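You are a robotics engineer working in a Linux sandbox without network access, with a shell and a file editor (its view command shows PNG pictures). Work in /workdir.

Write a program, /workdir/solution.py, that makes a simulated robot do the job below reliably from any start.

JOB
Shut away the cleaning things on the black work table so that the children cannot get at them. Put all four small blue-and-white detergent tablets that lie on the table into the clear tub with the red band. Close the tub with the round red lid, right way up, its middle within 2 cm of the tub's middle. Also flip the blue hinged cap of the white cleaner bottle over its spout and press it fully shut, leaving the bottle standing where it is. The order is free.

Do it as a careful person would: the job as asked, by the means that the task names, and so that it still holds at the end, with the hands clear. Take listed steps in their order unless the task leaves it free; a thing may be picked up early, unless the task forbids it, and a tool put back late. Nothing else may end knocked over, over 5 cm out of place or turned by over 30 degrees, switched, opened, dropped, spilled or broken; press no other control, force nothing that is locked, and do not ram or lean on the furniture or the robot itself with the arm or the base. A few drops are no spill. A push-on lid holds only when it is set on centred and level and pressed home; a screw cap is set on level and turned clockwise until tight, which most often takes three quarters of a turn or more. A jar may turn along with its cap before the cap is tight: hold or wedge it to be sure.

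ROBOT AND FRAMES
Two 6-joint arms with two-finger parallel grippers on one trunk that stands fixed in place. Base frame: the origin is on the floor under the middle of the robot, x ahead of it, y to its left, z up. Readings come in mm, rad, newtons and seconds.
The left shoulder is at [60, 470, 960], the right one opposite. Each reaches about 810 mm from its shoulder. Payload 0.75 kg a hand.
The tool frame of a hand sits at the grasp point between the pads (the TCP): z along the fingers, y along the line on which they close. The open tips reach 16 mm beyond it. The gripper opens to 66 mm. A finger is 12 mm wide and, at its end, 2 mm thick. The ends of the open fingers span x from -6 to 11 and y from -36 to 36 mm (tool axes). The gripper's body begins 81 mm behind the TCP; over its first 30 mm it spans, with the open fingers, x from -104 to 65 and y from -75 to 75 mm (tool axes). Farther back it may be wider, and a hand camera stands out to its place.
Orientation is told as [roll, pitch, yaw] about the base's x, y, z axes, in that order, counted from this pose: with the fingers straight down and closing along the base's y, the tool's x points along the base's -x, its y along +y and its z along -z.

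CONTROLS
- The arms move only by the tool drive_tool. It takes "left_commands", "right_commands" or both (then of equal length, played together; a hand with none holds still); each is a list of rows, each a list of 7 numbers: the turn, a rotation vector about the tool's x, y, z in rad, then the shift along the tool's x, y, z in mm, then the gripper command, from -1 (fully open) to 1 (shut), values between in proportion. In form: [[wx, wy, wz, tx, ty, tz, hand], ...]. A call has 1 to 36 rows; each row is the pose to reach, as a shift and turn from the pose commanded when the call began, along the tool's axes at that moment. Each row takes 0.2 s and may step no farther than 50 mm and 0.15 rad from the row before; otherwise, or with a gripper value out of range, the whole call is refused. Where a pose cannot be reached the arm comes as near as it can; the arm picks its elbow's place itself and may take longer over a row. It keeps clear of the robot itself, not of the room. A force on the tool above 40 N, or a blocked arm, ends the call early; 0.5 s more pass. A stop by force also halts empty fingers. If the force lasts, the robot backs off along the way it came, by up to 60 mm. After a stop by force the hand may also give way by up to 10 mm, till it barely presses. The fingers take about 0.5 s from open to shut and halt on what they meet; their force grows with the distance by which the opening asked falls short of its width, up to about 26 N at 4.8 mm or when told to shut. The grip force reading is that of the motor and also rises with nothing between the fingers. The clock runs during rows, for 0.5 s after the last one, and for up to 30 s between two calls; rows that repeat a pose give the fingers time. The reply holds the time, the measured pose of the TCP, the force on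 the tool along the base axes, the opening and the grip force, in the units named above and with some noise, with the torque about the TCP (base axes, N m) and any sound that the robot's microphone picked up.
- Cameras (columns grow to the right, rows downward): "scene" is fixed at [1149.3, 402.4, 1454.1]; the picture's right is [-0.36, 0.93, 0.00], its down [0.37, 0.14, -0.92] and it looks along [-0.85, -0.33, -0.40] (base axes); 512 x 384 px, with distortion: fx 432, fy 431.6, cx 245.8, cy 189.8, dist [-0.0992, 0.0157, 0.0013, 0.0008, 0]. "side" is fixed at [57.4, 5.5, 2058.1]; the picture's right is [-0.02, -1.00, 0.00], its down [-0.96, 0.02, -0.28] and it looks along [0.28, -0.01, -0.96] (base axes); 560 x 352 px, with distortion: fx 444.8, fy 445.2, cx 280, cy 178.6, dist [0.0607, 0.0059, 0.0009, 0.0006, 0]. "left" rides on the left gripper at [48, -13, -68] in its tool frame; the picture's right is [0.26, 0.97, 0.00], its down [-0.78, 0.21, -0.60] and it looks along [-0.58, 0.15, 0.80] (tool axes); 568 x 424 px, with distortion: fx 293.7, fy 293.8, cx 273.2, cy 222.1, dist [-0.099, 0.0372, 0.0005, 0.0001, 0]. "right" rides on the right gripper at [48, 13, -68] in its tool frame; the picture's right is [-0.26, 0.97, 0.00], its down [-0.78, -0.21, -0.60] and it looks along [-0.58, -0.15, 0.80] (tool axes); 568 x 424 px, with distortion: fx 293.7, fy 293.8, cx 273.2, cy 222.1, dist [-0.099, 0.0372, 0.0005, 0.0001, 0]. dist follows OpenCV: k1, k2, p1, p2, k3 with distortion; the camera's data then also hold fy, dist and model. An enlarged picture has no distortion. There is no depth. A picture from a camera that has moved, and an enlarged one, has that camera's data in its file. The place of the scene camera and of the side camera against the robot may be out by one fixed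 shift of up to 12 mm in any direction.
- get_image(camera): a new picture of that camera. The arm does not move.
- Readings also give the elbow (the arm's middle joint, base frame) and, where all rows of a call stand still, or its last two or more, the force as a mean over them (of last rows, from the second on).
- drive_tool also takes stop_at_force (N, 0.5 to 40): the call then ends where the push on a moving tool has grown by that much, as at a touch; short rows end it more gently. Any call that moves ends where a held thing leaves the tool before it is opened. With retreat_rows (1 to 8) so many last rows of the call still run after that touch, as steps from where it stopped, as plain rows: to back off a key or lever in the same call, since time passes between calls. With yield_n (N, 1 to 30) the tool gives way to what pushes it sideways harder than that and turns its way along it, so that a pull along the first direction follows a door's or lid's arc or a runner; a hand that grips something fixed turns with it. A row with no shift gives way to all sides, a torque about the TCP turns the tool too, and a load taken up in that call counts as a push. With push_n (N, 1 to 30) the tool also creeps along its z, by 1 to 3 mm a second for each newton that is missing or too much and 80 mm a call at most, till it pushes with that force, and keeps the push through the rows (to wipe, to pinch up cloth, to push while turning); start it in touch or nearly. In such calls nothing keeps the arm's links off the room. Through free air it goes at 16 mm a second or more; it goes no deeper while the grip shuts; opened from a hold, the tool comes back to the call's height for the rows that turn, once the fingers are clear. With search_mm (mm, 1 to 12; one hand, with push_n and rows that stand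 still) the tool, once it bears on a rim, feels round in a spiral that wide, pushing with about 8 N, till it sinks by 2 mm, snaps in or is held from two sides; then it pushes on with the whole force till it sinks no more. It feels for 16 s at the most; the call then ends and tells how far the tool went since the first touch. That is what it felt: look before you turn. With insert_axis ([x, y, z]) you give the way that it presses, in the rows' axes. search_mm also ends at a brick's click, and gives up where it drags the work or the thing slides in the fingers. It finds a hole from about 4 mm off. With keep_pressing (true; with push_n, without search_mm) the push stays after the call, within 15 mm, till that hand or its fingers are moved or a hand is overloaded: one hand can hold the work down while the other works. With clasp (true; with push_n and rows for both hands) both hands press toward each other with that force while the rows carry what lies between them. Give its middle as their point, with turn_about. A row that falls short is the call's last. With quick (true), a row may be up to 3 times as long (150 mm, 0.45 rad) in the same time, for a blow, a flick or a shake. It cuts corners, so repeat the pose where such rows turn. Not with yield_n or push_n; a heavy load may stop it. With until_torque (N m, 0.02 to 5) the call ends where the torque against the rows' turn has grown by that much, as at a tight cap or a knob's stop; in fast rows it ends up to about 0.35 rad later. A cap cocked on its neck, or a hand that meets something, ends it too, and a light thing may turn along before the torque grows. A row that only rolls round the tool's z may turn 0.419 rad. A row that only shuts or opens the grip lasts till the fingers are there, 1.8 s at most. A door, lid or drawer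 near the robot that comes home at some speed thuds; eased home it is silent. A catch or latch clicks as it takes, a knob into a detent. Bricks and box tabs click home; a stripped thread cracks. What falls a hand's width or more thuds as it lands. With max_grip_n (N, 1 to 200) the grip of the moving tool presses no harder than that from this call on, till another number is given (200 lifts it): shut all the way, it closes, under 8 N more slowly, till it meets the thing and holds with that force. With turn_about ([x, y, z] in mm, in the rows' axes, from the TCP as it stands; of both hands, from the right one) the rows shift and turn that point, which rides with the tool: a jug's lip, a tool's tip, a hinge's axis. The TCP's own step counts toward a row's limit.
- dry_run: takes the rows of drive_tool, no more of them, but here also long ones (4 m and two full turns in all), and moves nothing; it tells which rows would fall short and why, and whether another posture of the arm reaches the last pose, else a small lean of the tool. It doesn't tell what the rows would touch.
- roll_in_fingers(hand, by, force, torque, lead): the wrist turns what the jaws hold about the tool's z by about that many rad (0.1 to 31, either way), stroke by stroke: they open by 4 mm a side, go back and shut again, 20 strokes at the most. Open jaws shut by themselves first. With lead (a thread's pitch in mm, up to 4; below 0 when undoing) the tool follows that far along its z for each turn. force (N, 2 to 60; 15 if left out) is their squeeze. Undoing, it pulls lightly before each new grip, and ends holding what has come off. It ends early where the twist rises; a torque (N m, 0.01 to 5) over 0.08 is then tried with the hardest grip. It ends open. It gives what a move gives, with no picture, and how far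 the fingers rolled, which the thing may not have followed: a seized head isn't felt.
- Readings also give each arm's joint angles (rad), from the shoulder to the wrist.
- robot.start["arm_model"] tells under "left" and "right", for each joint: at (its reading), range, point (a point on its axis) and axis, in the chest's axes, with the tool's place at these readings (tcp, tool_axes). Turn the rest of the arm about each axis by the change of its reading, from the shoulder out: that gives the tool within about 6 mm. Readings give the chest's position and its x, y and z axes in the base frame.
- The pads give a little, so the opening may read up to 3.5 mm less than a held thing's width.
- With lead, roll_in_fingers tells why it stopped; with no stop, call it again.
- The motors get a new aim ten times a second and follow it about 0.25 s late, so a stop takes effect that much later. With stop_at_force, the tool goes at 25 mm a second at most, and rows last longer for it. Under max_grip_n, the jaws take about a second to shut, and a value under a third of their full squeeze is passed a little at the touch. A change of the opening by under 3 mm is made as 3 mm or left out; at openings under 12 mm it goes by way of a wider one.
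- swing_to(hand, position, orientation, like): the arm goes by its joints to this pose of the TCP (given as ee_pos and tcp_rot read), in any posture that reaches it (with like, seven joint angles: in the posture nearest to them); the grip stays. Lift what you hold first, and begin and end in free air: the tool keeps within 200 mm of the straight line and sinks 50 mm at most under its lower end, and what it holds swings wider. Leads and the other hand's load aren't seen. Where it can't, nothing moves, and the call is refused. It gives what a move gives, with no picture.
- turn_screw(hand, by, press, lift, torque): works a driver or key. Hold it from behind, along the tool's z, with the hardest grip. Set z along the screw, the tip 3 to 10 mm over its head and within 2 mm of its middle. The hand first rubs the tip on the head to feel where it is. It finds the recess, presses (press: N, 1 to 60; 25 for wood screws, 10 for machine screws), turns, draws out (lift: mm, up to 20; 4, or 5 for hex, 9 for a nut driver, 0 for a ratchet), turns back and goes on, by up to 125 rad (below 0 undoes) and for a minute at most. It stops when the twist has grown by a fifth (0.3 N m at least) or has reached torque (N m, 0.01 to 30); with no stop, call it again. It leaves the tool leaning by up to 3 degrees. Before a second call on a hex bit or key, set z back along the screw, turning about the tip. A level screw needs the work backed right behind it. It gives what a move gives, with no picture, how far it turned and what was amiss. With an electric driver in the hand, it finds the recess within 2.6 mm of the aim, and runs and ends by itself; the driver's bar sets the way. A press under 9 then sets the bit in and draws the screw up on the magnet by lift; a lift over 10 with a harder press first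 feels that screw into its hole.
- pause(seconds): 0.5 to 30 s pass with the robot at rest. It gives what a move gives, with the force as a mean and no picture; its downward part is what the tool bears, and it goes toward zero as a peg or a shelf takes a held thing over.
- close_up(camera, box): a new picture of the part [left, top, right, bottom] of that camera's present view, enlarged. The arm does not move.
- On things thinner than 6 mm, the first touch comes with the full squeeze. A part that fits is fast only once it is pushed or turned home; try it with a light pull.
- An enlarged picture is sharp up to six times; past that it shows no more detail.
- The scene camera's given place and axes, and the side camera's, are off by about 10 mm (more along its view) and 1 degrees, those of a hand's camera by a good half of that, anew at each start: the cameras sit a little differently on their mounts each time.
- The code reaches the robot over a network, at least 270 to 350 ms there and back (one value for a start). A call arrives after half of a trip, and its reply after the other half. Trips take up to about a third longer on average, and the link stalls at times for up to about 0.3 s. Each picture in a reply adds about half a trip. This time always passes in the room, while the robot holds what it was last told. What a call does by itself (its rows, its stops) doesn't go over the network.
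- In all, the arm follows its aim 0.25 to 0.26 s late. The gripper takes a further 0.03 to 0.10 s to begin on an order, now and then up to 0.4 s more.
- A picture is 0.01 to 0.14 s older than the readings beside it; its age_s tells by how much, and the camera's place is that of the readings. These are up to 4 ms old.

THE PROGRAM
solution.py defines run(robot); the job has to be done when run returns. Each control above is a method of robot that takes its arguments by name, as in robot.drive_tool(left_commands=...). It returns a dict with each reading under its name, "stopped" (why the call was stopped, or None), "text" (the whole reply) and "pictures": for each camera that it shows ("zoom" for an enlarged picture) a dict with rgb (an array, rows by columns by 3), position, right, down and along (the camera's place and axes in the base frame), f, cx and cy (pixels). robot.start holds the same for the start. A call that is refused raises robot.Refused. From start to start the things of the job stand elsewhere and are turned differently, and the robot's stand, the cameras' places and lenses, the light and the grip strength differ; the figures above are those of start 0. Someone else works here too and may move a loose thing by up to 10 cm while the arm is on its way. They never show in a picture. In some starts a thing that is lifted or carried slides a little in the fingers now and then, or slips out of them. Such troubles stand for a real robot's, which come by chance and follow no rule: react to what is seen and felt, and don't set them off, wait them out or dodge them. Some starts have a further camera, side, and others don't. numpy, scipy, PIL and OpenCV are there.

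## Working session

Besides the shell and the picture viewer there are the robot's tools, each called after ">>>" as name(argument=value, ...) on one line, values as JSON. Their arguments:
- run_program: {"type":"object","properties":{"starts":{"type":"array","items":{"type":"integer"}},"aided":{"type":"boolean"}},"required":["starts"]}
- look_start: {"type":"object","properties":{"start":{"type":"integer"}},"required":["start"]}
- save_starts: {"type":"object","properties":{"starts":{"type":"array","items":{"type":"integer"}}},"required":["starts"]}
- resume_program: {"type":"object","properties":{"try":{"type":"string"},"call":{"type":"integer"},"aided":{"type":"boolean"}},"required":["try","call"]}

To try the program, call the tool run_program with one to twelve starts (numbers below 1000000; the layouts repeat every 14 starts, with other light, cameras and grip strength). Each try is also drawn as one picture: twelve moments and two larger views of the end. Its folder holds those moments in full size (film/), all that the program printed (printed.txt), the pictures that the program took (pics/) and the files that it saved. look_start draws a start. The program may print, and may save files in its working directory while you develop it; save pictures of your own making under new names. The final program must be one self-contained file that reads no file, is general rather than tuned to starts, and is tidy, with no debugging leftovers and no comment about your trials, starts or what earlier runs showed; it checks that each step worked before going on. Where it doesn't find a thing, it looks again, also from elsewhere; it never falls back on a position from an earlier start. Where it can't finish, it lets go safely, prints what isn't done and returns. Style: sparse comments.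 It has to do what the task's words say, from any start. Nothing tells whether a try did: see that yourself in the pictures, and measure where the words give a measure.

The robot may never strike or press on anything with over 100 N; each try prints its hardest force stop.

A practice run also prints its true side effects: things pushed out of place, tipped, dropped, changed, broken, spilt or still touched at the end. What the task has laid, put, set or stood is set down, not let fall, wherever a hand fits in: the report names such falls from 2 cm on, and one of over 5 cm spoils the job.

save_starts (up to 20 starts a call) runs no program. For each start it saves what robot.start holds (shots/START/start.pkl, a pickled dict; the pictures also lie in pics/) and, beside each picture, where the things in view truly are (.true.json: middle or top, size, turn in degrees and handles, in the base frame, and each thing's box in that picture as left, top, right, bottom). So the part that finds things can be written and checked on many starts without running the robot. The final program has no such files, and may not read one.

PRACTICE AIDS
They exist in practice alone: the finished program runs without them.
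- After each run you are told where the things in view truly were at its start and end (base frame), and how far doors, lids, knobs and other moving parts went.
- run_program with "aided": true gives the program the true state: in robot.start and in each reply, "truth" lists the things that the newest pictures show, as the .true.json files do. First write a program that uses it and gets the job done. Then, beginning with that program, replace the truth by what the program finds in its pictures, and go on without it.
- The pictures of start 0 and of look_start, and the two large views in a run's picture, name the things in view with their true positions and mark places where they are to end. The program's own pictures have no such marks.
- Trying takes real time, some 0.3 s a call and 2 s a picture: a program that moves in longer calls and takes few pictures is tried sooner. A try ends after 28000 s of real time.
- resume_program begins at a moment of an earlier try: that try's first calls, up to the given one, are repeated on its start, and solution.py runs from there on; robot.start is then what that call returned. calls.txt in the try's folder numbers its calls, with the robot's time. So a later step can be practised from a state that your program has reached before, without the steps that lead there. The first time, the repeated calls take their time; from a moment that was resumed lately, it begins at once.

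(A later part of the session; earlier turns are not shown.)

```bash
cd /workdir; cat > summ.py <<'E'
import pickle,json,glob,sys
for s in map(int,sys.argv[1:]):
    d=pickle.load(open(f'shots/{s}/start.pkl','rb'))
    th={}
    for f in glob.glob(f'shots/{s}/pics/*.true.json'):
        for t in json.load(open(f))['things']:
            th[(t['name'],tuple(t.get('centre',t.get('top',[]))))]=t
    print('==',s,list(d['pictures']),d['left_ee_pos'],d['right_ee_pos'],d['chest position'], 'scene',d['pictures']['scene']['position'],d['pictures']['scene']['rgb'].shape)
    for k,t in sorted(th.items()):
        if any(w in k[0] for w in('deterg','lid','clean')):
            print('   ',{a:b for a,b in t.items() if a not in('box','tilt','moves')})
    print('    others',[(k[0],k[1][:2]) for k in sorted(th) if not any(w in k[0] for w in('deterg','lid','clean','cherry'))])
E
python3 summ.py $(seq 0 19) | cut -c1-260; pip list 2>/dev/null; python3 -c "import cv2,scipy,numpy;print(cv2.__version__,scipy.__version__,numpy.__version__)"
```

```text
== 0 ['scene', 'right', 'left', 'side'] [300.6, 470.6, 1158.3] [300.5, -470.0, 1158.6] [-0.2, -0.1, 959.9] scene [1149.3  402.4 1454.1] (384, 512, 3)
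    {'name': 'cream cleaner flip lid', 'centre': [530.0, -70.0, 1142.0], 'handles': [[546.0, -70.0, 1155.0]], 'axis': [0.0, 1.0, 0.0], 'pivot': [510.0, -70.0, 1135.0], 'now': 150.0, 'shut_open': [0.0, 150.0]}
    {'name': 'detergent tablet', 'centre': [323.0, 107.0, 936.0], 'size': [34.0, 23.0, 16.0], 'yaw': -94.0, 'foot_top_z': [928.0, 944.0]}
    {'name': 'detergent tablet', 'centre': [339.0, -39.0, 936.0], 'size': [34.0, 23.0, 16.0], 'yaw': -159.0, 'foot_top_z': [928.0, 944.0]}
    {'name': 'detergent tablet', 'centre': [380.0, -87.0, 936.0], 'size': [34.0, 23.0, 16.0], 'yaw': 4.0, 'foot_top_z': [928.0, 944.0]}
    {'name': 'detergent tablet', 'centre': [603.0, 237.0, 936.0], 'size': [34.0, 23.0, 16.0], 'yaw': -112.0, 'foot_top_z': [928.0, 944.0]}
    {'name': 'detergent tub', 'centre': [519.0, 75.0, 966.0], 'size': [136.0, 136.0, 75.0], 'yaw': -99.0, 'foot_top_z': [928.0, 1003.0]}
    {'name': 'red tub lid', 'centre': [407.0, 359.0, 937.0], 'size': [166.0, 166.0, 19.0], 'yaw': 120.0, 'foot_top_z': [928.0, 947.0], 'handles': [[407.0, 359.0, 940.0]]}
    others [('brass mortar', (640.0, 540.0)), ('brass pestle', (575.0, 635.0)), ('pomegranate half', (650.0, -294.0)), ('saucer', (605.0, 390.0)), ('side plate', (620.0, -455.0))]
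== 1 ['scene', 'right', 'left', 'side'] [300.2, 470.1, 1157.9] [300.6, -469.5, 1158.2] [0.1, 0.1, 960.1] scene [ 348.6 1220.1 1399.6] (384, 512, 3)
    {'name': 'cream cleaner', 'centre': [490.0, -170.0, 1031.0], 'size': [80.0, 46.0, 205.0], 'yaw': -90.0, 'foot_top_z': [928.0, 1133.0]}
    {'name': 'cream cleaner flip lid', 'centre': [530.0, -170.0, 1142.0], 'handles': [[546.0, -170.0, 1155.0]], 'axis': [0.0, 1.0, 0.0], 'pivot': [510.0, -170.0, 1135.0], 'now': 150.0, 'shut_open': [0.0, 150.0]}
    {'name': 'detergent tablet', 'centre': [344.0, -289.0, 936.0], 'size': [34.0, 23.0, 16.0], 'yaw': -21.0, 'foot_top_z': [928.0, 944.0]}
    {'name': 'detergent tablet', 'centre': [397.0, -94.0, 936.0], 'size': [34.0, 23.0, 16.0], 'yaw': -58.0, 'foot_top_z': [928.0, 944.0]}
    {'name': 'detergent tablet', 'centre': [432.0, -164.0, 936.0], 'size': [34.0, 23.0, 16.0], 'yaw': 155.0, 'foot_top_z': [928.0, 944.0]}
    {'name': 'detergent tablet', 'centre': [525.0, 204.0, 936.0], 'size': [34.0, 23.0, 16.0], 'yaw': -54.0, 'foot_top_z': [928.0, 944.0]}
    {'name': 'detergent tub', 'centre': [501.0, -31.0, 966.0], 'size': [136.0, 136.0, 75.0], 'yaw': 175.0, 'foot_top_z': [928.0, 1003.0]}
    {'name': 'red tub lid', 'centre': [360.0, 224.0, 937.0], 'size': [166.0, 166.0, 19.0], 'yaw': 131.0, 'foot_top_z': [928.0, 947.0], 'handles': [[360.0, 224.0, 940.0]]}
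    others [('brass mortar', (640.0, 440.0)), ('brass pestle', (575.0, 535.0)), ('pomegranate half', (650.0, -394.0)), ('saucer', (605.0, 290.0)), ('side plate', (620.0, -555.0)), ('tea glass', (580.0, -240.0))]
== 2 ['scene', 'right', 'left', 'side'] [300.4, 470.4, 1158.1] [300.4, -469.7, 1158.6] [-0.0, 0.1, 960.0] scene [1038.3  444.7 1426.9] (384, 512, 3)
    {'name': 'cream cleaner flip lid', 'centre': [480.0, -20.0, 1142.0], 'handles': [[496.0, -20.0, 1155.0]], 'axis': [0.0, 1.0, 0.0], 'pivot': [460.0, -20.0, 1135.0], 'now': 150.0, 'shut_open': [0.0, 150.0]}
    {'name': 'detergent tablet', 'centre': [259.0, 123.0, 936.0], 'size': [34.0, 23.0, 16.0], 'yaw': 147.0, 'foot_top_z': [928.0, 944.0]}
    {'name': 'detergent tablet', 'centre': [270.0, -29.0, 936.0], 'size': [34.0, 23.0, 16.0], 'yaw': -123.0, 'foot_top_z': [928.0, 944.0]}
    {'name': 'detergent tablet', 'centre': [288.0, 178.0, 936.0], 'size': [34.0, 23.0, 16.0], 'yaw': 70.0, 'foot_top_z': [928.0, 944.0]}
    {'name': 'detergent tablet', 'centre': [493.0, 335.0, 936.0], 'size': [34.0, 23.0, 16.0], 'yaw': -114.0, 'foot_top_z': [928.0, 944.0]}
    {'name': 'detergent tub', 'centre': [498.0, 149.0, 966.0], 'size': [136.0, 136.0, 75.0], 'yaw': -14.0, 'foot_top_z': [928.0, 1003.0]}
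    {'name': 'red tub lid', 'centre': [311.0, 328.0, 937.0], 'size': [166.0, 166.0, 19.0], 'yaw': -96.0, 'foot_top_z': [928.0, 947.0], 'handles': [[311.0, 328.0, 940.0]]}
    others [('brass mortar', (590.0, 590.0)), ('brass pestle', (525.0, 685.0)), ('saucer', (555.0, 440.0)), ('side plate', (570.0, -405.0))]
== 3 ['scene', 'right', 'left', 'side'] [300.6, 470.4, 1157.7] [300.3, -470.5, 1158.4] [-0.2, -0.0, 960.0] scene [ 925.6  687.7 1390.6] (384, 512, 3)
    {'name': 'cream cleaner flip lid', 'centre': [580.0, -70.0, 1142.0], 'handles': [[596.0, -70.0, 1155.0]], 'axis': [0.0, 1.0, 0.0], 'pivot': [560.0, -70.0, 1135.0], 'now': 150.0, 'shut_open': [0.0, 150.0]}
    {'name': 'detergent tablet', 'centre': [358.0, -114.0, 936.0], 'size': [34.0, 23.0, 16.0], 'yaw': 174.0, 'foot_top_z': [928.0, 944.0]}
    {'name': 'detergent tablet', 'centre': [402.0, 17.0, 936.0], 'size': [34.0, 23.0, 16.0], 'yaw': 44.0, 'foot_top_z': [928.0, 944.0]}
    {'name': 'detergent tablet', 'centre': [475.0, 67.0, 936.0], 'size': [34.0, 23.0, 16.0], 'yaw': -12.0, 'foot_top_z': [928.0, 944.0]}
    {'name': 'detergent tablet', 'centre': [651.0, 242.0, 936.0], 'size': [34.0, 23.0, 16.0], 'yaw': 143.0, 'foot_top_z': [928.0, 944.0]}
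    {'name': 'detergent tub', 'centre': [589.0, 80.0, 966.0], 'size': [136.0, 136.0, 75.0], 'yaw': 82.0, 'foot_top_z': [928.0, 1003.0]}
    {'name': 'red tub lid', 'centre': [437.0, 313.0, 937.0], 'size': [166.0, 166.0, 19.0], 'yaw': -156.0, 'foot_top_z': [928.0, 947.0], 'handles': [[437.0, 313.0, 940.0]]}
    others [('brass mortar', (690.0, 540.0)), ('brass pestle', (625.0, 635.0)), ('saucer', (655.0, 390.0)), ('side plate', (670.0, -455.0))]
== 4 ['scene', 'right', 'left', 'side'] [300.1, 469.8, 1157.9] [300.6, -469.5, 1158.3] [-0.1, 0.0, 960.0] scene [1070.1  297.9 1521.3] (384, 512, 3)
    {'name': 'cream cleaner flip lid', 'centre': [480.0, -70.0, 1142.0], 'handles': [[496.0, -70.0, 1155.0]], 'axis': [0.0, 1.0, 0.0], 'pivot': [460.0, -70.0, 1135.0], 'now': 150.0, 'shut_open': [0.0, 150.0]}
    {'name': 'detergent tablet', 'centre': [245.0, -111.0, 936.0], 'size': [34.0, 23.0, 16.0], 'yaw': -107.0, 'foot_top_z': [928.0, 944.0]}
    {'name': 'detergent tablet', 'centre': [285.0, 162.0, 936.0], 'size': [34.0, 23.0, 16.0], 'yaw': -95.0, 'foot_top_z': [928.0, 944.0]}
    {'name': 'detergent tablet', 'centre': [368.0, -15.0, 936.0], 'size': [34.0, 23.0, 16.0], 'yaw': -119.0, 'foot_top_z': [928.0, 944.0]}
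    {'name': 'detergent tablet', 'centre': [505.0, 256.0, 936.0], 'size': [34.0, 23.0, 16.0], 'yaw': -49.0, 'foot_top_z': [928.0, 944.0]}
    {'name': 'detergent tub', 'centre': [487.0, 122.0, 966.0], 'size': [136.0, 136.0, 75.0], 'yaw': -87.0, 'foot_top_z': [928.0, 1003.0]}
    {'name': 'red tub lid', 'centre': [372.0, 353.0, 937.0], 'size': [166.0, 166.0, 19.0], 'yaw': 8.0, 'foot_top_z': [928.0, 947.0], 'handles': [[372.0, 353.0, 940.0]]}
    others [('brass mortar', (590.0, 540.0)), ('brass pestle', (525.0, 635.0)), ('saucer', (555.0, 390.0)), ('side plate', (570.0, -455.0))]
== 5 ['scene', 'right', 'left', 'side'] [300.4, 469.5, 1157.9] [300.8, -470.4, 1158.3] [-0.0, 0.1, 960.0] scene [ 750.8 1123.4 1410.7] (384, 512, 3)
    {'name': 'cream cleaner flip lid', 'centre': [480.0, -70.0, 1142.0], 'handles': [[496.0, -70.0, 1155.0]], 'axis': [0.0, 1.0, 0.0], 'pivot': [460.0, -70.0, 1135.0], 'now': 150.0, 'shut_open': [0.0, 150.0]}
    {'name': 'detergent tablet', 'centre': [238.0, 127.0, 936.0], 'size': [34.0, 23.0, 16.0], 'yaw': -47.0, 'foot_top_z': [928.0, 944.0]}
    {'name': 'detergent tablet', 'centre': [243.0, 68.0, 936.0], 'size': [34.0, 23.0, 16.0], 'yaw': 107.0, 'foot_top_z': [928.0, 944.0]}
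    {'name': 'detergent tablet', 'centre': [333.0, -75.0, 936.0], 'size': [34.0, 23.0, 16.0], 'yaw': 159.0, 'foot_top_z': [928.0, 944.0]}
    {'name': 'detergent tablet', 'centre': [495.0, 192.0, 936.0], 'size': [34.0, 23.0, 16.0], 'yaw': -6.0, 'foot_top_z': [928.0, 944.0]}
    {'name': 'detergent tub', 'centre': [502.0, 65.0, 966.0], 'size': [136.0, 136.0, 75.0], 'yaw': -178.0, 'foot_top_z': [928.0, 1003.0]}
    {'name': 'red tub lid', 'centre': [330.0, 259.0, 937.0], 'size': [166.0, 166.0, 19.0], 'yaw': -179.0, 'foot_top_z': [928.0, 947.0], 'handles': [[330.0, 259.0, 940.0]]}
    others [('brass mortar', (590.0, 540.0)), ('brass pestle', (525.0, 635.0)), ('saucer', (555.0, 390.0)), ('side plate', (570.0, -455.0))]
== 6 ['scene', 'right', 'left', 'side'] [300.2, 470.6, 1157.7] [300.5, -469.6, 1158.0] [0.1, -0.1, 960.1] scene [ 744.2 1272.3 1365.2] (384, 512, 3)
    {'name': 'cream cleaner flip lid', 'centre': [530.0, -20.0, 1142.0], 'handles': [[546.0, -20.0, 1155.0]], 'axis': [0.0, 1.0, 0.0], 'pivot': [510.0, -20.0, 1135.0], 'now': 150.0, 'shut_open': [0.0, 150.0]}
    {'name': 'detergent tablet', 'centre': [345.0, 175.0, 936.0], 'size': [34.0, 23.0, 16.0], 'yaw': -29.0, 'foot_top_z': [928.0, 944.0]}
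    {'name': 'detergent tablet', 'centre': [376.0, -145.0, 936.0], 'size': [34.0, 23.0, 16.0], 'yaw': -2.0, 'foot_top_z': [928.0, 944.0]}
    {'name': 'detergent tablet', 'centre': [415.0, 172.0, 936.0], 'size': [34.0, 23.0, 16.0], 'yaw': -77.0, 'foot_top_z': [928.0, 944.0]}
    {'name': 'detergent tablet', 'centre': [542.0, 251.0, 936.0], 'size': [34.0, 23.0, 16.0], 'yaw': -111.0, 'foot_top_z': [928.0, 944.0]}
    {'name': 'detergent tub', 'centre': [520.0, 140.0, 966.0], 'size': [136.0, 136.0, 75.0], 'yaw': -90.0, 'foot_top_z': [928.0, 1003.0]}
    {'name': 'red tub lid', 'centre': [372.0, 424.0, 937.0], 'size': [166.0, 166.0, 19.0], 'yaw': 18.0, 'foot_top_z': [928.0, 947.0], 'handles': [[372.0, 424.0, 940.0]]}
    others [('brass mortar', (640.0, 590.0)), ('brass pestle', (575.0, 685.0)), ('saucer', (605.0, 440.0)), ('side plate', (620.0, -405.0))]
== 7 ['scene', 'right', 'left', 'side'] [300.6, 470.0, 1157.9] [300.8, -470.4, 1158.3] [0.0, -0.0, 960.1] scene [-472.3  469.3 1352.4] (384, 512, 3)
    {'name': 'cream cleaner flip lid', 'centre': [530.0, 30.0, 1142.0], 'handles': [[546.0, 30.0, 1155.0]], 'axis': [0.0, 1.0, 0.0], 'pivot': [510.0, 30.0, 1135.0], 'now': 150.0, 'shut_open': [0.0, 150.0]}
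    {'name': 'detergent tablet', 'centre': [399.0, 51.0, 936.0], 'size': [34.0, 23.0, 16.0], 'yaw': 152.0, 'foot_top_z': [928.0, 944.0]}
    {'name': 'detergent tablet', 'centre': [400.0, 110.0, 936.0], 'size': [34.0, 23.0, 16.0], 'yaw': 145.0, 'foot_top_z': [928.0, 944.0]}
    {'name': 'detergent tablet', 'centre': [453.0, -63.0, 936.0], 'size': [34.0, 23.0, 16.0], 'yaw': 96.0, 'foot_top_z': [928.0, 944.0]}
    {'name': 'detergent tablet', 'centre': [548.0, 363.0, 936.0], 'size': [34.0, 23.0, 16.0], 'yaw': -124.0, 'foot_top_z': [928.0, 944.0]}
    {'name': 'detergent tub', 'centre': [524.0, 172.0, 966.0], 'size': [136.0, 136.0, 75.0], 'yaw': 23.0, 'foot_top_z': [928.0, 1003.0]}
    {'name': 'red tub lid', 'centre': [386.0, 420.0, 937.0], 'size': [166.0, 166.0, 19.0], 'yaw': 131.0, 'foot_top_z': [928.0, 947.0], 'handles': [[386.0, 420.0, 940.0]]}
    others [('brass mortar', (640.0, 640.0)), ('brass pestle', (575.0, 735.0)), ('saucer', (605.0, 490.0)), ('side plate', (620.0, -355.0))]
== 8 ['scene', 'right', 'left', 'side'] [300.6, 470.1, 1157.6] [300.7, -470.0, 1158.4] [-0.0, 0.1, 960.1] scene [ 980.8  556.5 1461.3] (384, 512, 3)
    {'name': 'cream cleaner flip lid', 'centre': [530.0, -70.0, 1142.0], 'handles': [[546.0, -70.0, 1155.0]], 'axis': [0.0, 1.0, 0.0], 'pivot': [510.0, -70.0, 1135.0], 'now': 150.0, 'shut_open': [0.0, 150.0]}
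    {'name': 'detergent tablet', 'centre': [322.0, 143.0, 936.0], 'size': [34.0, 23.0, 16.0], 'yaw': -98.0, 'foot_top_z': [928.0, 944.0]}
    {'name': 'detergent tablet', 'centre': [342.0, -75.0, 936.0], 'size': [34.0, 23.0, 16.0], 'yaw': -110.0, 'foot_top_z': [928.0, 944.0]}
    {'name': 'detergent tablet', 'centre': [351.0, 64.0, 936.0], 'size': [34.0, 23.0, 16.0], 'yaw': -102.0, 'foot_top_z': [928.0, 944.0]}
    {'name': 'detergent tablet', 'centre': [572.0, 266.0, 936.0], 'size': [34.0, 23.0, 16.0], 'yaw': -7.0, 'foot_top_z': [928.0, 944.0]}
    {'name': 'detergent tub', 'centre': [475.0, 83.0, 966.0], 'size': [136.0, 136.0, 75.0], 'yaw': 1.0, 'foot_top_z': [928.0, 1003.0]}
    {'name': 'red tub lid', 'centre': [375.0, 317.0, 937.0], 'size': [166.0, 166.0, 19.0], 'yaw': -114.0, 'foot_top_z': [928.0, 947.0], 'handles': [[375.0, 317.0, 940.0]]}
    others [('brass mortar', (640.0, 540.0)), ('brass pestle', (575.0, 635.0)), ('pomegranate half', (650.0, -294.0)), ('saucer', (605.0, 390.0)), ('side plate', (620.0, -455.0))]
== 9 ['scene', 'right', 'left', 'side'] [300.3, 469.8, 1157.5] [300.6, -469.9, 1157.8] [0.1, -0.2, 959.8] scene [1087.1  508.3 1298.4] (384, 512, 3)
    {'name': 'cream cleaner flip lid', 'centre': [530.0, -70.0, 1142.0], 'handles': [[546.0, -70.0, 1155.0]], 'axis': [0.0, 1.0, 0.0], 'pivot': [510.0, -70.0, 1135.0], 'now': 150.0, 'shut_open': [0.0, 150.0]}
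    {'name': 'detergent tablet', 'centre': [332.0, -34.0, 936.0], 'size': [34.0, 23.0, 16.0], 'yaw': 74.0, 'foot_top_z': [928.0, 944.0]}
    {'name': 'detergent tablet', 'centre': [332.0, 15.0, 936.0], 'size': [34.0, 23.0, 16.0], 'yaw': -20.0, 'foot_top_z': [928.0, 944.0]}
    {'name': 'detergent tablet', 'centre': [372.0, 147.0, 936.0], 'size': [34.0, 23.0, 16.0], 'yaw': 97.0, 'foot_top_z': [928.0, 944.0]}
    {'name': 'detergent tablet', 'centre': [607.0, 295.0, 936.0], 'size': [34.0, 23.0, 16.0], 'yaw': 56.0, 'foot_top_z': [928.0, 944.0]}
    {'name': 'detergent tub', 'centre': [558.0, 65.0, 966.0], 'size': [136.0, 136.0, 75.0], 'yaw': 176.0, 'foot_top_z': [928.0, 1003.0]}
    {'name': 'red tub lid', 'centre': [415.0, 310.0, 937.0], 'size': [166.0, 166.0, 19.0], 'yaw': 152.0, 'foot_top_z': [928.0, 947.0], 'handles': [[415.0, 310.0, 940.0]]}
    others [('brass mortar', (640.0, 540.0)), ('brass pestle', (575.0, 635.0)), ('pomegranate half', (650.0, -294.0)), ('saucer', (605.0, 390.0)), ('side plate', (620.0, -455.0))]
== 10 ['scene', 'right', 'left', 'side'] [300.0, 470.2, 1157.7] [300.9, -470.6, 1158.1] [-0.2, 0.0, 959.9] scene [ 810.9 1069.4 1597.8] (384, 512, 3)
    {'name': 'cream cleaner flip lid', 'centre': [530.0, -70.0, 1142.0], 'handles': [[546.0, -70.0, 1155.0]], 'axis': [0.0, 1.0, 0.0], 'pivot': [510.0, -70.0, 1135.0], 'now': 150.0, 'shut_open': [0.0, 150.0]}
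    {'name': 'detergent tablet', 'centre': [314.0, 113.0, 936.0], 'size': [34.0, 23.0, 16.0], 'yaw': 82.0, 'foot_top_z': [928.0, 944.0]}
    {'name': 'detergent tablet', 'centre': [315.0, 63.0, 936.0], 'size': [34.0, 23.0, 16.0], 'yaw': -87.0, 'foot_top_z': [928.0, 944.0]}
    {'name': 'detergent tablet', 'centre': [399.0, 138.0, 936.0], 'size': [34.0, 23.0, 16.0], 'yaw': 4.0, 'foot_top_z': [928.0, 944.0]}
    {'name': 'detergent tablet', 'centre': [604.0, 219.0, 936.0], 'size': [34.0, 23.0, 16.0], 'yaw': 176.0, 'foot_top_z': [928.0, 944.0]}
    {'name': 'detergent tub', 'centre': [512.0, 83.0, 966.0], 'size': [136.0, 136.0, 75.0], 'yaw': 6.0, 'foot_top_z': [928.0, 1003.0]}
    {'name': 'red tub lid', 'centre': [361.0, 280.0, 937.0], 'size': [166.0, 166.0, 19.0], 'yaw': -5.0, 'foot_top_z': [928.0, 947.0], 'handles': [[361.0, 280.0, 940.0]]}
    others [('brass mortar', (640.0, 540.0)), ('brass pestle', (575.0, 635.0)), ('pomegranate half', (650.0, -294.0)), ('saucer', (605.0, 390.0)), ('side plate', (620.0, -455.0))]
== 11 ['scene', 'right', 'left', 'side'] [300.1, 469.9, 1158.3] [300.5, -469.9, 1158.5] [-0.1, 0.0, 960.1] scene [ 883.5 1165.1 1510.2] (384, 512, 3)
    {'name': 'cream cleaner flip lid', 'centre': [480.0, -20.0, 1142.0], 'handles': [[496.0, -20.0, 1155.0]], 'axis': [0.0, 1.0, 0.0], 'pivot': [460.0, -20.0, 1135.0], 'now': 150.0, 'shut_open': [0.0, 150.0]}
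    {'name': 'detergent tablet', 'centre': [247.0, 261.0, 936.0], 'size': [34.0, 23.0, 16.0], 'yaw': 162.0, 'foot_top_z': [928.0, 944.0]}
    {'name': 'detergent tablet', 'centre': [302.0, -125.0, 936.0], 'size': [34.0, 23.0, 16.0], 'yaw': 117.0, 'foot_top_z': [928.0, 944.0]}
    {'name': 'detergent tablet', 'centre': [314.0, 205.0, 936.0], 'size': [34.0, 23.0, 16.0], 'yaw': 62.0, 'foot_top_z': [928.0, 944.0]}
    {'name': 'detergent tablet', 'centre': [559.0, 264.0, 936.0], 'size': [34.0, 23.0, 16.0], 'yaw': -44.0, 'foot_top_z': [928.0, 944.0]}
    {'name': 'detergent tub', 'centre': [442.0, 121.0, 966.0], 'size': [136.0, 136.0, 75.0], 'yaw': -109.0, 'foot_top_z': [928.0, 1003.0]}
    {'name': 'red tub lid', 'centre': [309.0, 414.0, 937.0], 'size': [166.0, 166.0, 19.0], 'yaw': -56.0, 'foot_top_z': [928.0, 947.0], 'handles': [[309.0, 414.0, 940.0]]}
    others [('brass mortar', (590.0, 590.0)), ('brass pestle', (525.0, 685.0)), ('saucer', (555.0, 440.0)), ('side plate', (570.0, -405.0))]
== 12 ['scene', 'right', 'left', 'side'] [300.3, 470.7, 1158.1] [300.4, -469.7, 1158.5] [0.1, -0.0, 959.9] scene [1136.9  489.4 1341.4] (384, 512, 3)
    {'name': 'cream cleaner flip lid', 'centre': [580.0, -70.0, 1142.0], 'handles': [[596.0, -70.0, 1155.0]], 'axis': [0.0, 1.0, 0.0], 'pivot': [560.0, -70.0, 1135.0], 'now': 150.0, 'shut_open': [0.0, 150.0]}
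    {'name': 'detergent tablet', 'centre': [345.0, 24.0, 936.0], 'size': [34.0, 23.0, 16.0], 'yaw': -141.0, 'foot_top_z': [928.0, 944.0]}
    {'name': 'detergent tablet', 'centre': [346.0, 118.0, 936.0], 'size': [34.0, 23.0, 16.0], 'yaw': -16.0, 'foot_top_z': [928.0, 944.0]}
    {'name': 'detergent tablet', 'centre': [383.0, -94.0, 936.0], 'size': [34.0, 23.0, 16.0], 'yaw': 93.0, 'foot_top_z': [928.0, 944.0]}
    {'name': 'detergent tablet', 'centre': [620.0, 215.0, 936.0], 'size': [34.0, 23.0, 16.0], 'yaw': -156.0, 'foot_top_z': [928.0, 944.0]}
    {'name': 'detergent tub', 'centre': [597.0, 101.0, 966.0], 'size': [136.0, 136.0, 75.0], 'yaw': 5.0, 'foot_top_z': [928.0, 1003.0]}
    {'name': 'red tub lid', 'centre': [434.0, 346.0, 937.0], 'size': [166.0, 166.0, 19.0], 'yaw': 81.0, 'foot_top_z': [928.0, 947.0], 'handles': [[434.0, 346.0, 940.0]]}
    others [('brass mortar', (690.0, 540.0)), ('brass pestle', (625.0, 635.0)), ('saucer', (655.0, 390.0)), ('side plate', (670.0, -455.0))]
== 13 ['scene', 'right', 'left', 'side'] [300.6, 469.6, 1157.7] [300.5, -469.9, 1158.4] [-0.1, -0.1, 960.0] scene [ 863.8  733.3 1303.5] (384, 512, 3)
    {'name': 'cream cleaner flip lid', 'centre': [530.0, -70.0, 1142.0], 'handles': [[546.0, -70.0, 1155.0]], 'axis': [0.0, 1.0, 0.0], 'pivot': [510.0, -70.0, 1135.0], 'now': 150.0, 'shut_open': [0.0, 150.0]}
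    {'name': 'detergent tablet', 'centre': [300.0, -83.0, 936.0], 'size': [34.0, 23.0, 16.0], 'yaw': -135.0, 'foot_top_z': [928.0, 944.0]}
    {'name': 'detergent tablet', 'centre': [301.0, 60.0, 936.0], 'size': [34.0, 23.0, 16.0], 'yaw': 134.0, 'foot_top_z': [928.0, 944.0]}
    {'name': 'detergent tablet', 'centre': [347.0, 123.0, 936.0], 'size': [34.0, 23.0, 16.0], 'yaw': 23.0, 'foot_top_z': [928.0, 944.0]}
    {'name': 'detergent tablet', 'centre': [569.0, 209.0, 936.0], 'size': [34.0, 23.0, 16.0], 'yaw': 39.0, 'foot_top_z': [928.0, 944.0]}
    {'name': 'detergent tub', 'centre': [520.0, 90.0, 966.0], 'size': [136.0, 136.0, 75.0], 'yaw': -90.0, 'foot_top_z': [928.0, 1003.0]}
    {'name': 'red tub lid', 'centre': [336.0, 352.0, 937.0], 'size': [166.0, 166.0, 19.0], 'yaw': -8.0, 'foot_top_z': [928.0, 947.0], 'handles': [[336.0, 352.0, 940.0]]}
    others [('brass mortar', (640.0, 540.0)), ('brass pestle', (575.0, 635.0)), ('pomegranate half', (650.0, -294.0)), ('saucer', (605.0, 390.0)), ('side plate', (620.0, -455.0))]
== 14 ['scene', 'right', 'left', 'side'] [300.6, 470.5, 1158.4] [300.5, -469.9, 1158.5] [-0.1, 0.1, 959.8] scene [ 673.3  805.9 1529.2] (384, 512, 3)
    {'name': 'cream cleaner flip lid', 'centre': [530.0, -70.0, 1142.0], 'handles': [[546.0, -70.0, 1155.0]], 'axis': [0.0, 1.0, 0.0], 'pivot': [510.0, -70.0, 1135.0], 'now': 150.0, 'shut_open': [0.0, 150.0]}
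    {'name': 'detergent tablet', 'centre': [323.0, 107.0, 936.0], 'size': [34.0, 23.0, 16.0], 'yaw': -94.0, 'foot_top_z': [928.0, 944.0]}
    {'name': 'detergent tablet', 'centre': [339.0, -39.0, 936.0], 'size': [34.0, 23.0, 16.0], 'yaw': -159.0, 'foot_top_z': [928.0, 944.0]}
    {'name': 'detergent tablet', 'centre': [380.0, -87.0, 936.0], 'size': [34.0, 23.0, 16.0], 'yaw': 4.0, 'foot_top_z': [928.0, 944.0]}
    {'name': 'detergent tablet', 'centre': [603.0, 237.0, 936.0], 'size': [34.0, 23.0, 16.0], 'yaw': -112.0, 'foot_top_z': [928.0, 944.0]}
    {'name': 'detergent tub', 'centre': [519.0, 75.0, 966.0], 'size': [136.0, 136.0, 75.0], 'yaw': -99.0, 'foot_top_z': [928.0, 1003.0]}
    {'name': 'red tub lid', 'centre': [407.0, 359.0, 937.0], 'size': [166.0, 166.0, 19.0], 'yaw': 120.0, 'foot_top_z': [928.0, 947.0], 'handles': [[407.0, 359.0, 940.0]]}
    others [('brass mortar', (640.0, 540.0)), ('brass pestle', (575.0, 635.0)), ('pomegranate half', (650.0, -294.0)), ('saucer', (605.0, 390.0)), ('side plate', (620.0, -455.0))]
== 15 ['scene', 'right', 'left', 'side'] [300.4, 470.3, 1157.9] [300.6, -469.5, 1158.4] [0.1, 0.0, 959.8] scene [ 698.   740.2 1505.9] (384, 512, 3)
    {'name': 'cream cleaner', 'centre': [490.0, -170.0, 1031.0], 'size': [80.0, 46.0, 205.0], 'yaw': -90.0, 'foot_top_z': [928.0, 1133.0]}
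    {'name': 'cream cleaner flip lid', 'centre': [530.0, -170.0, 1142.0], 'handles': [[546.0, -170.0, 1155.0]], 'axis': [0.0, 1.0, 0.0], 'pivot': [510.0, -170.0, 1135.0], 'now': 150.0, 'shut_open': [0.0, 150.0]}
    {'name': 'detergent tablet', 'centre': [344.0, -289.0, 936.0], 'size': [34.0, 23.0, 16.0], 'yaw': -21.0, 'foot_top_z': [928.0, 944.0]}
    {'name': 'detergent tablet', 'centre': [397.0, -94.0, 936.0], 'size': [34.0, 23.0, 16.0], 'yaw': -58.0, 'foot_top_z': [928.0, 944.0]}
    {'name': 'detergent tablet', 'centre': [432.0, -164.0, 936.0], 'size': [34.0, 23.0, 16.0], 'yaw': 155.0, 'foot_top_z': [928.0, 944.0]}
    {'name': 'detergent tablet', 'centre': [525.0, 204.0, 936.0], 'size': [34.0, 23.0, 16.0], 'yaw': -54.0, 'foot_top_z': [928.0, 944.0]}
    {'name': 'detergent tub', 'centre': [501.0, -31.0, 966.0], 'size': [136.0, 136.0, 75.0], 'yaw': 175.0, 'foot_top_z': [928.0, 1003.0]}
    {'name': 'red tub lid', 'centre': [360.0, 224.0, 937.0], 'size': [166.0, 166.0, 19.0], 'yaw': 131.0, 'foot_top_z': [928.0, 947.0], 'handles': [[360.0, 224.0, 940.0]]}
    others [('brass mortar', (640.0, 440.0)), ('brass pestle', (575.0, 535.0)), ('pomegranate half', (650.0, -394.0)), ('saucer', (605.0, 290.0)), ('side plate', (620.0, -555.0)), ('tea glass', (580.0, -240.0))]
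== 16 ['scene', 'right', 'left', 'side'] [300.3, 470.5, 1158.0] [300.3, -469.8, 1158.6] [-0.1, -0.1, 960.1] scene [ 752.5  768.2 1295.2] (384, 512, 3)
    {'name': 'cream cleaner flip lid', 'centre': [480.0, -20.0, 1142.0], 'handles': [[496.0, -20.0, 1155.0]], 'axis': [0.0, 1.0, 0.0], 'pivot': [460.0, -20.0, 1135.0], 'now': 150.0, 'shut_open': [0.0, 150.0]}
    {'name': 'detergent tablet', 'centre': [259.0, 123.0, 936.0], 'size': [34.0, 23.0, 16.0], 'yaw': 147.0, 'foot_top_z': [928.0, 944.0]}
    {'name': 'detergent tablet', 'centre': [270.0, -29.0, 936.0], 'size': [34.0, 23.0, 16.0], 'yaw': -123.0, 'foot_top_z': [928.0, 944.0]}
    {'name': 'detergent tablet', 'centre': [288.0, 178.0, 936.0], 'size': [34.0, 23.0, 16.0], 'yaw': 70.0, 'foot_top_z': [928.0, 944.0]}
    {'name': 'detergent tablet', 'centre': [493.0, 335.0, 936.0], 'size': [34.0, 23.0, 16.0], 'yaw': -114.0, 'foot_top_z': [928.0, 944.0]}
    {'name': 'detergent tub', 'centre': [498.0, 149.0, 966.0], 'size': [136.0, 136.0, 75.0], 'yaw': -14.0, 'foot_top_z': [928.0, 1003.0]}
    {'name': 'red tub lid', 'centre': [311.0, 328.0, 937.0], 'size': [166.0, 166.0, 19.0], 'yaw': -96.0, 'foot_top_z': [928.0, 947.0], 'handles': [[311.0, 328.0, 940.0]]}
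    others [('brass mortar', (590.0, 590.0)), ('brass pestle', (525.0, 685.0)), ('saucer', (555.0, 440.0)), ('side plate', (570.0, -405.0))]
== 17 ['scene', 'right', 'left', 'side'] [300.5, 470.4, 1157.8] [300.3, -470.6, 1158.6] [-0.1, -0.1, 959.9] scene [ 651.6  801.4 1479. ] (384, 512, 3)
    {'name': 'cream cleaner flip lid', 'centre': [580.0, -70.0, 1142.0], 'handles': [[596.0, -70.0, 1155.0]], 'axis': [0.0, 1.0, 0.0], 'pivot': [560.0, -70.0, 1135.0], 'now': 150.0, 'shut_open': [0.0, 150.0]}
    {'name': 'detergent tablet', 'centre': [358.0, -114.0, 936.0], 'size': [34.0, 23.0, 16.0], 'yaw': 174.0, 'foot_top_z': [928.0, 944.0]}
    {'name': 'detergent tablet', 'centre': [402.0, 17.0, 936.0], 'size': [34.0, 23.0, 16.0], 'yaw': 44.0, 'foot_top_z': [928.0, 944.0]}
    {'name': 'detergent tablet', 'centre': [475.0, 67.0, 936.0], 'size': [34.0, 23.0, 16.0], 'yaw': -12.0, 'foot_top_z': [928.0, 944.0]}
    {'name': 'detergent tablet', 'centre': [651.0, 242.0, 936.0], 'size': [34.0, 23.0, 16.0], 'yaw': 143.0, 'foot_top_z': [928.0, 944.0]}
    {'name': 'detergent tub', 'centre': [589.0, 80.0, 966.0], 'size': [136.0, 136.0, 75.0], 'yaw': 82.0, 'foot_top_z': [928.0, 1003.0]}
    {'name': 'red tub lid', 'centre': [437.0, 313.0, 937.0], 'size': [166.0, 166.0, 19.0], 'yaw': -156.0, 'foot_top_z': [928.0, 947.0], 'handles': [[437.0, 313.0, 940.0]]}
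    others [('brass mortar', (690.0, 540.0)), ('brass pestle', (625.0, 635.0)), ('saucer', (655.0, 390.0)), ('side plate', (670.0, -455.0))]
== 18 ['scene', 'right', 'left', 'side'] [300.2, 470.1, 1157.9] [300.6, -469.6, 1158.0] [0.0, -0.0, 960.0] scene [1098.3  288.5 1460.7] (384, 512, 3)
    {'name': 'cream cleaner flip lid', 'centre': [480.0, -70.0, 1142.0], 'handles': [[496.0, -70.0, 1155.0]], 'axis': [0.0, 1.0, 0.0], 'pivot': [460.0, -70.0, 1135.0], 'now': 150.0, 'shut_open': [0.0, 150.0]}
    {'name': 'detergent tablet', 'centre': [245.0, -111.0, 936.0], 'size': [34.0, 23.0, 16.0], 'yaw': -107.0, 'foot_top_z': [928.0, 944.0]}
    {'name': 'detergent tablet', 'centre': [285.0, 162.0, 936.0], 'size': [34.0, 23.0, 16.0], 'yaw': -95.0, 'foot_top_z': [928.0, 944.0]}
    {'name': 'detergent tablet', 'centre': [368.0, -15.0, 936.0], 'size': [34.0, 23.0, 16.0], 'yaw': -119.0, 'foot_top_z': [928.0, 944.0]}
    {'name': 'detergent tablet', 'centre': [505.0, 256.0, 936.0], 'size': [34.0, 23.0, 16.0], 'yaw': -49.0, 'foot_top_z': [928.0, 944.0]}
    {'name': 'detergent tub', 'centre': [487.0, 122.0, 966.0], 'size': [136.0, 136.0, 75.0], 'yaw': -87.0, 'foot_top_z': [928.0, 1003.0]}
    {'name': 'red tub lid', 'centre': [372.0, 353.0, 937.0], 'size': [166.0, 166.0, 19.0], 'yaw': 8.0, 'foot_top_z': [928.0, 947.0], 'handles': [[372.0, 353.0, 940.0]]}
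    others [('brass mortar', (590.0, 540.0)), ('brass pestle', (525.0, 635.0)), ('saucer', (555.0, 390.0)), ('side plate', (570.0, -455.0))]
== 19 ['scene', 'right', 'left', 'side'] [300.3, 469.6, 1158.0] [300.8, -470.5, 1158.3] [0.1, -0.0, 960.1] scene [-421.7  532.3 1295.9] (384, 512, 3)
    {'name': 'cream cleaner flip lid', 'centre': [480.0, -70.0, 1142.0], 'handles': [[496.0, -70.0, 1155.0]], 'axis': [0.0, 1.0, 0.0], 'pivot': [460.0, -70.0, 1135.0], 'now': 150.0, 'shut_open': [0.0, 150.0]}
    {'name': 'detergent tablet', 'centre': [238.0, 127.0, 936.0], 'size': [34.0, 23.0, 16.0], 'yaw': -47.0, 'foot_top_z': [928.0, 944.0]}
    {'name': 'detergent tablet', 'centre': [243.0, 68.0, 936.0], 'size': [34.0, 23.0, 16.0], 'yaw': 107.0, 'foot_top_z': [928.0, 944.0]}
    {'name': 'detergent tablet', 'centre': [333.0, -75.0, 936.0], 'size': [34.0, 23.0, 16.0], 'yaw': 159.0, 'foot_top_z': [928.0, 944.0]}
    {'name': 'detergent tablet', 'centre': [495.0, 192.0, 936.0], 'size': [34.0, 23.0, 16.0], 'yaw': -6.0, 'foot_top_z': [928.0, 944.0]}
    {'name': 'detergent tub', 'centre': [502.0, 65.0, 966.0], 'size': [136.0, 136.0, 75.0], 'yaw': -178.0, 'foot_top_z': [928.0, 1003.0]}
    {'name': 'red tub lid', 'centre': [330.0, 259.0, 937.0], 'size': [166.0, 166.0, 19.0], 'yaw': -179.0, 'foot_top_z': [928.0, 947.0], 'handles': [[330.0, 259.0, 940.0]]}
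    others [('brass mortar', (590.0, 540.0)), ('brass pestle', (525.0, 635.0)), ('saucer', (555.0, 390.0)), ('side plate', (570.0, -455.0))]
4.12.0 1.16.1 2.3.5
```

```bash
cd /workdir; mkdir -p v; cat > mont.py <<'E'
import sys,cv2,numpy as np
def mont(files,out,cols=3,scale=1.0,labels=None):
    ims=[cv2.imread(f) if isinstance(f,str) else f for f in files]
    ims=[cv2.resize(i,None,fx=scale,fy=scale,interpolation=cv2.INTER_AREA if scale<1 else cv2.INTER_CUBIC) for i in ims]
    h=max(i.shape[0] for i in ims);w=max(i.shape[1] for i in ims)
    rows=(len(ims)+cols-1)//cols
    M=np.zeros((rows*h,cols*w,3),np.uint8)
    for k,i in enumerate(ims):
        M[k//cols*h:k//cols*h+i.shape[0],k%cols*w:k%cols*w+i.shape[1]]=i
        lab=labels[k] if labels else (files[k].split('/')[-1][:-4] if isinstance(files[k],str) else str(k))
        cv2.putText(M,lab,(k%cols*w+4,k//cols*h+16),0,0.5,(0,0,0),3)
        cv2.putText(M,lab,(k%cols*w+4,k//cols*h+16),0,0.5,(0,255,255),1)
    cv2.imwrite(out,M)
if __name__=='__main__':
    mont(sys.argv[4:],sys.argv[1],int(sys.argv[2]),float(sys.argv[3]))
E
python3 mont.py v/a.png 3 1 $(for i in 0 1 2 3 4 5 6 7 8; do echo shots/$i/pics/000_scene.png; done)
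python3 mont.py v/b.png 3 1 $(for i in 0 1 2 3 4 5 6 7 8 9 10 11; do echo shots/$i/pics/000_side.png; done)
```

```text
(no output)
```

View /workdir/v/a.png

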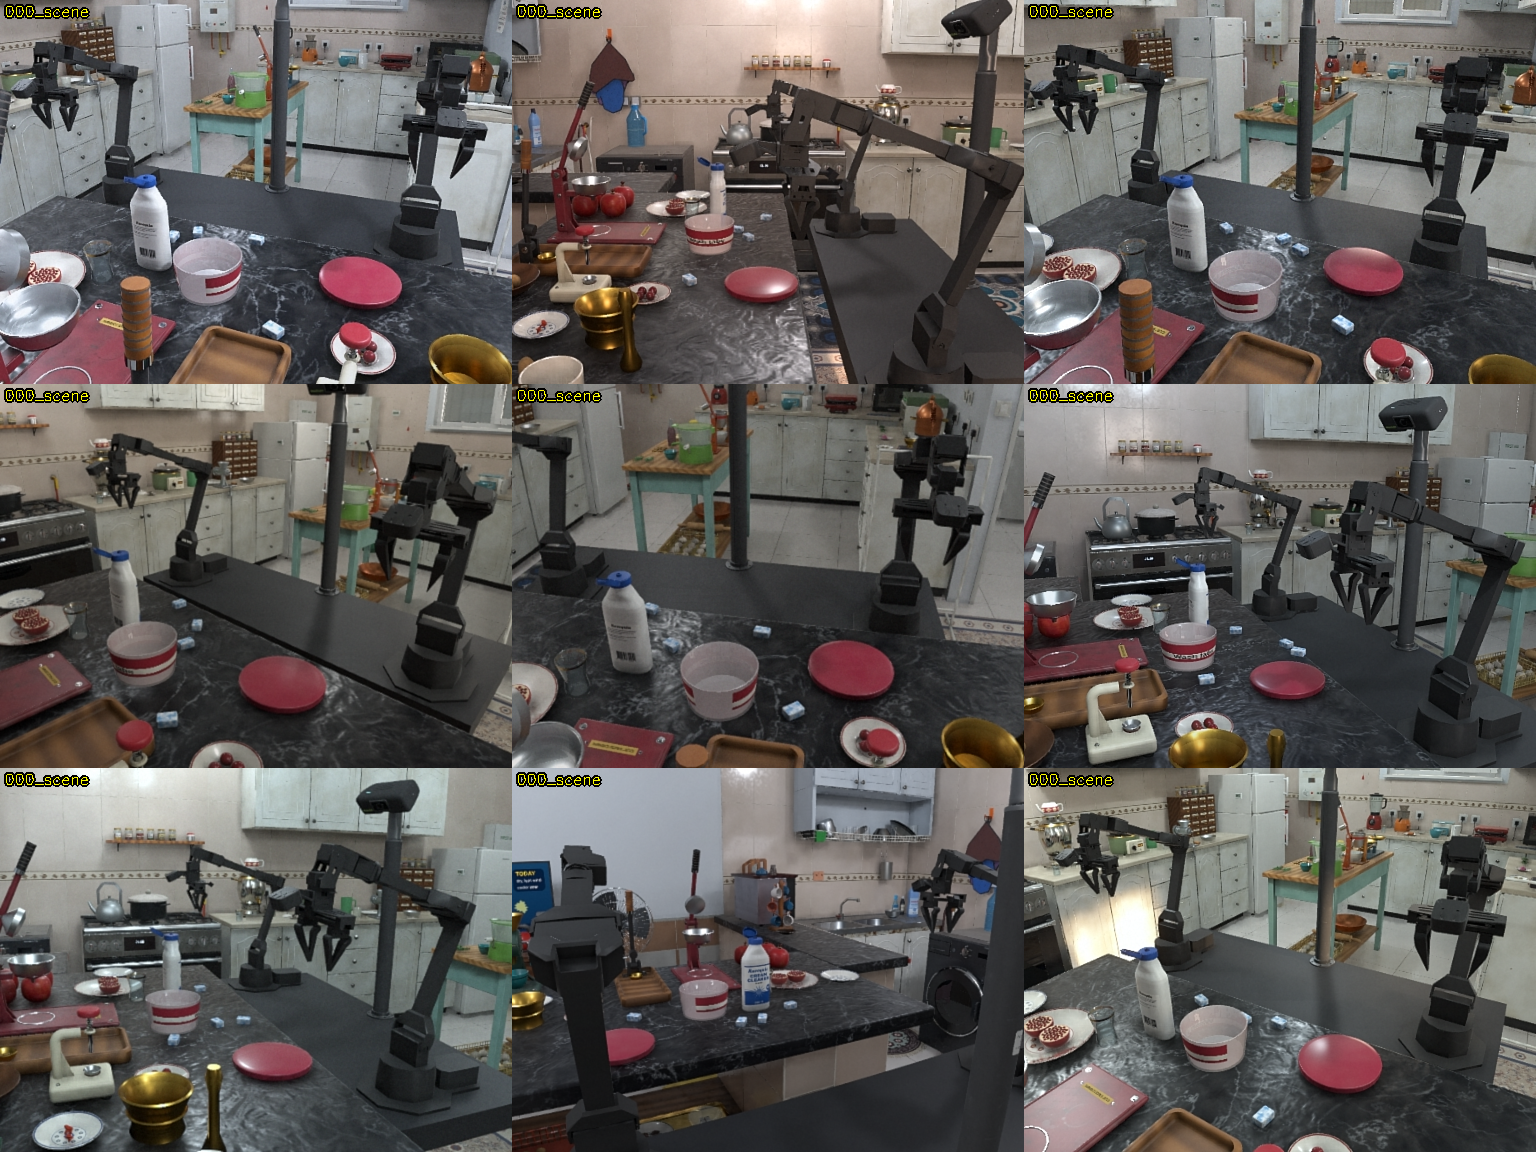

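View /workdir/v/b.png

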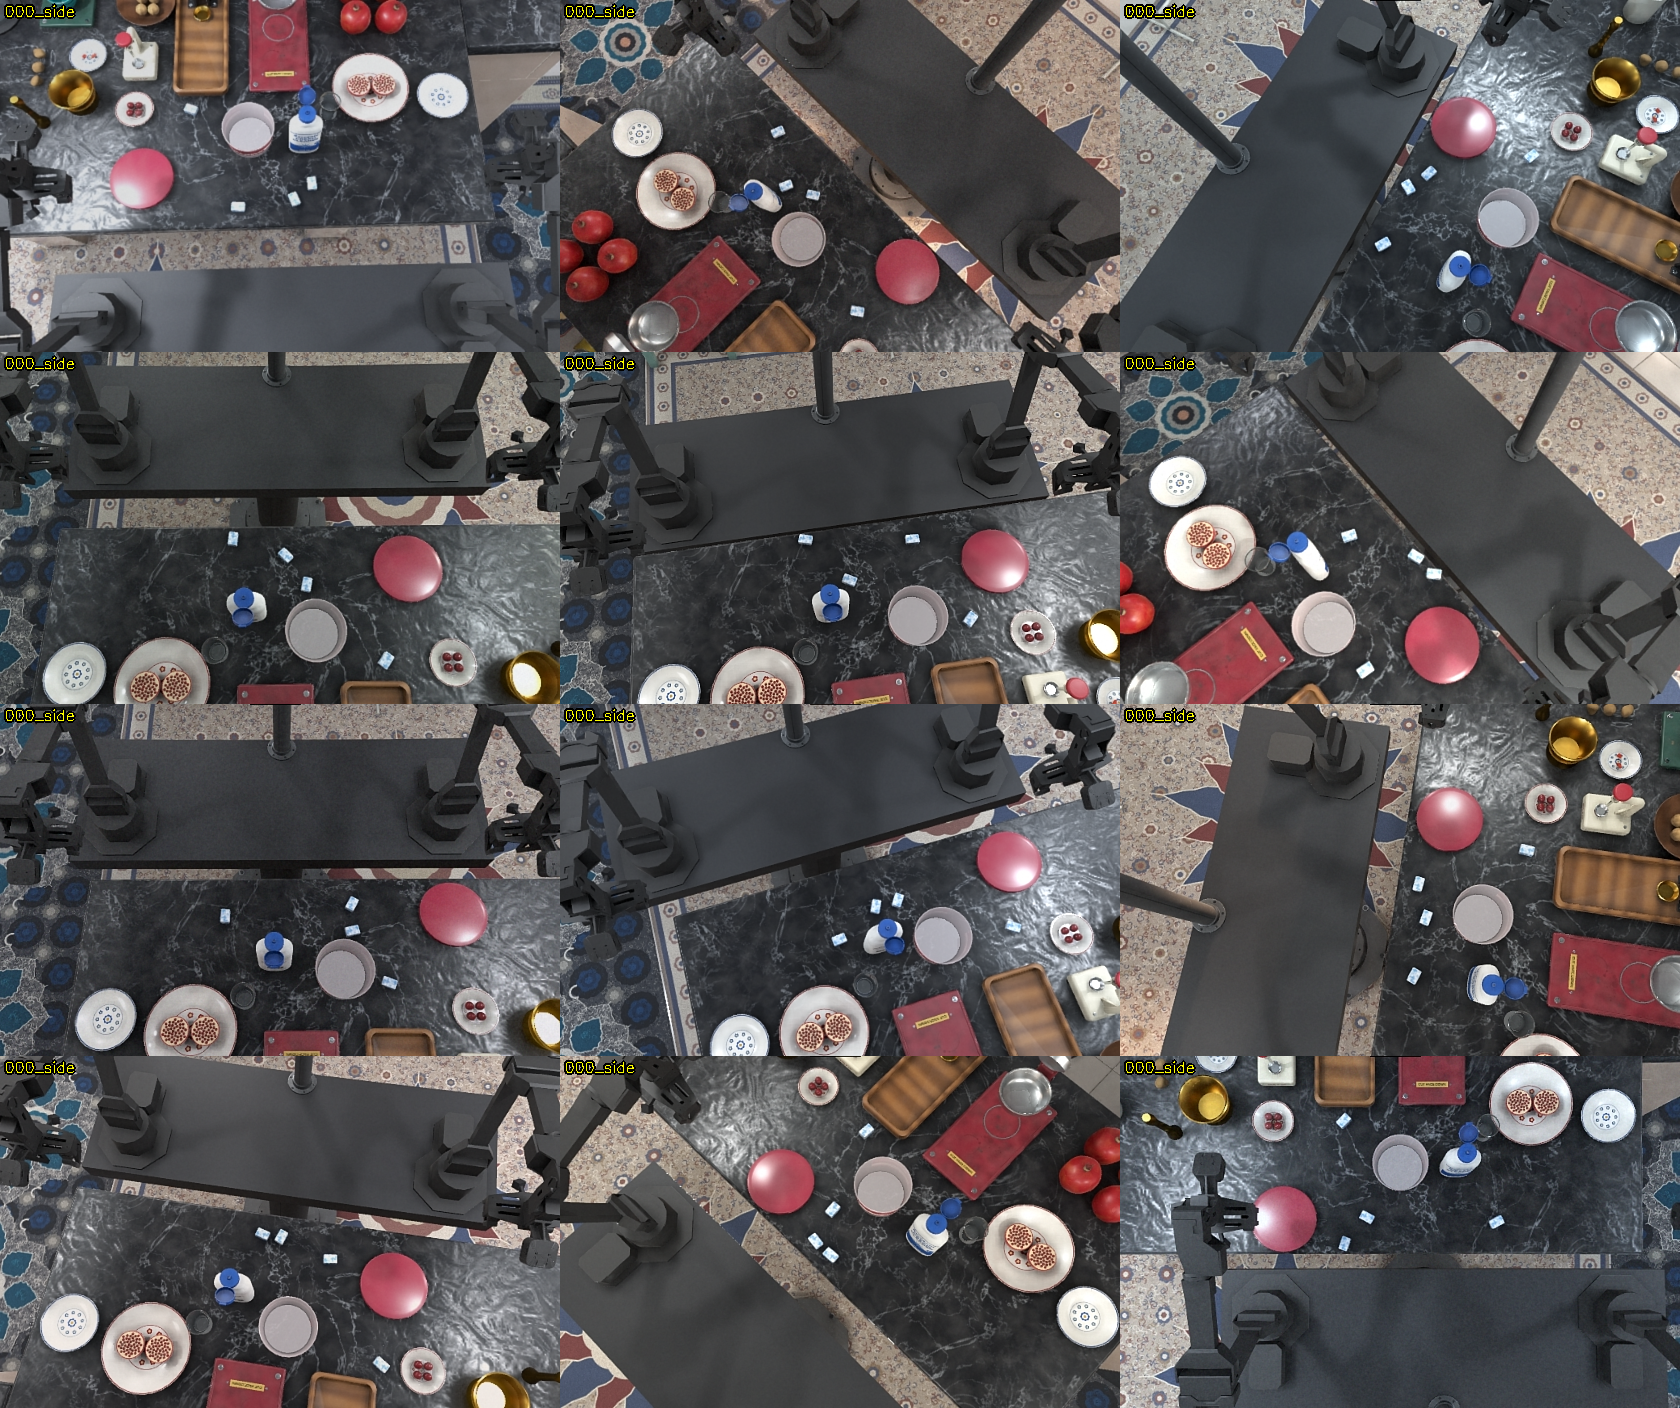

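```bash
cd /workdir; cat > solution.py <<'E'
import numpy as np, cv2
def proj(c,P):
    d=np.array(P,float)-c['position']
    x,y=d@c['right']/(d@c['along']),d@c['down']/(d@c['along'])
    k=c.get('dist',np.zeros(5)); r=x*x+y*y; s=1+k[0]*r+k[1]*r*r
    return c['cx']+c['f']*x*s,c['cy']+c['f']*y*s
def run(robot):
    T=robot.start['truth']
    print(T)
    for cam in ('scene','side'):
        c=robot.start['pictures'][cam]
        seen=0
        for t in T:
            if t['name'] in('red tub lid','detergent tub','cream cleaner flip lid') or (t['name']=='detergent tablet' and not seen):
                if t['name']=='detergent tablet': seen=1
                u,v=proj(c,t['centre'])
                w=50 if 'tub' in t['name'] else 36
                try:
                    r=robot.close_up(camera=cam,box=[int(u-w),int(v-w*.75),int(u+w),int(v+w*.75)])
                    print(r['text'],{k:(v if k!='rgb' else v.shape) for k,v in r['pictures']['zoom'].items()}, list(r))
                except Exception as e: print(e)
E
```

```text
(no output)
```

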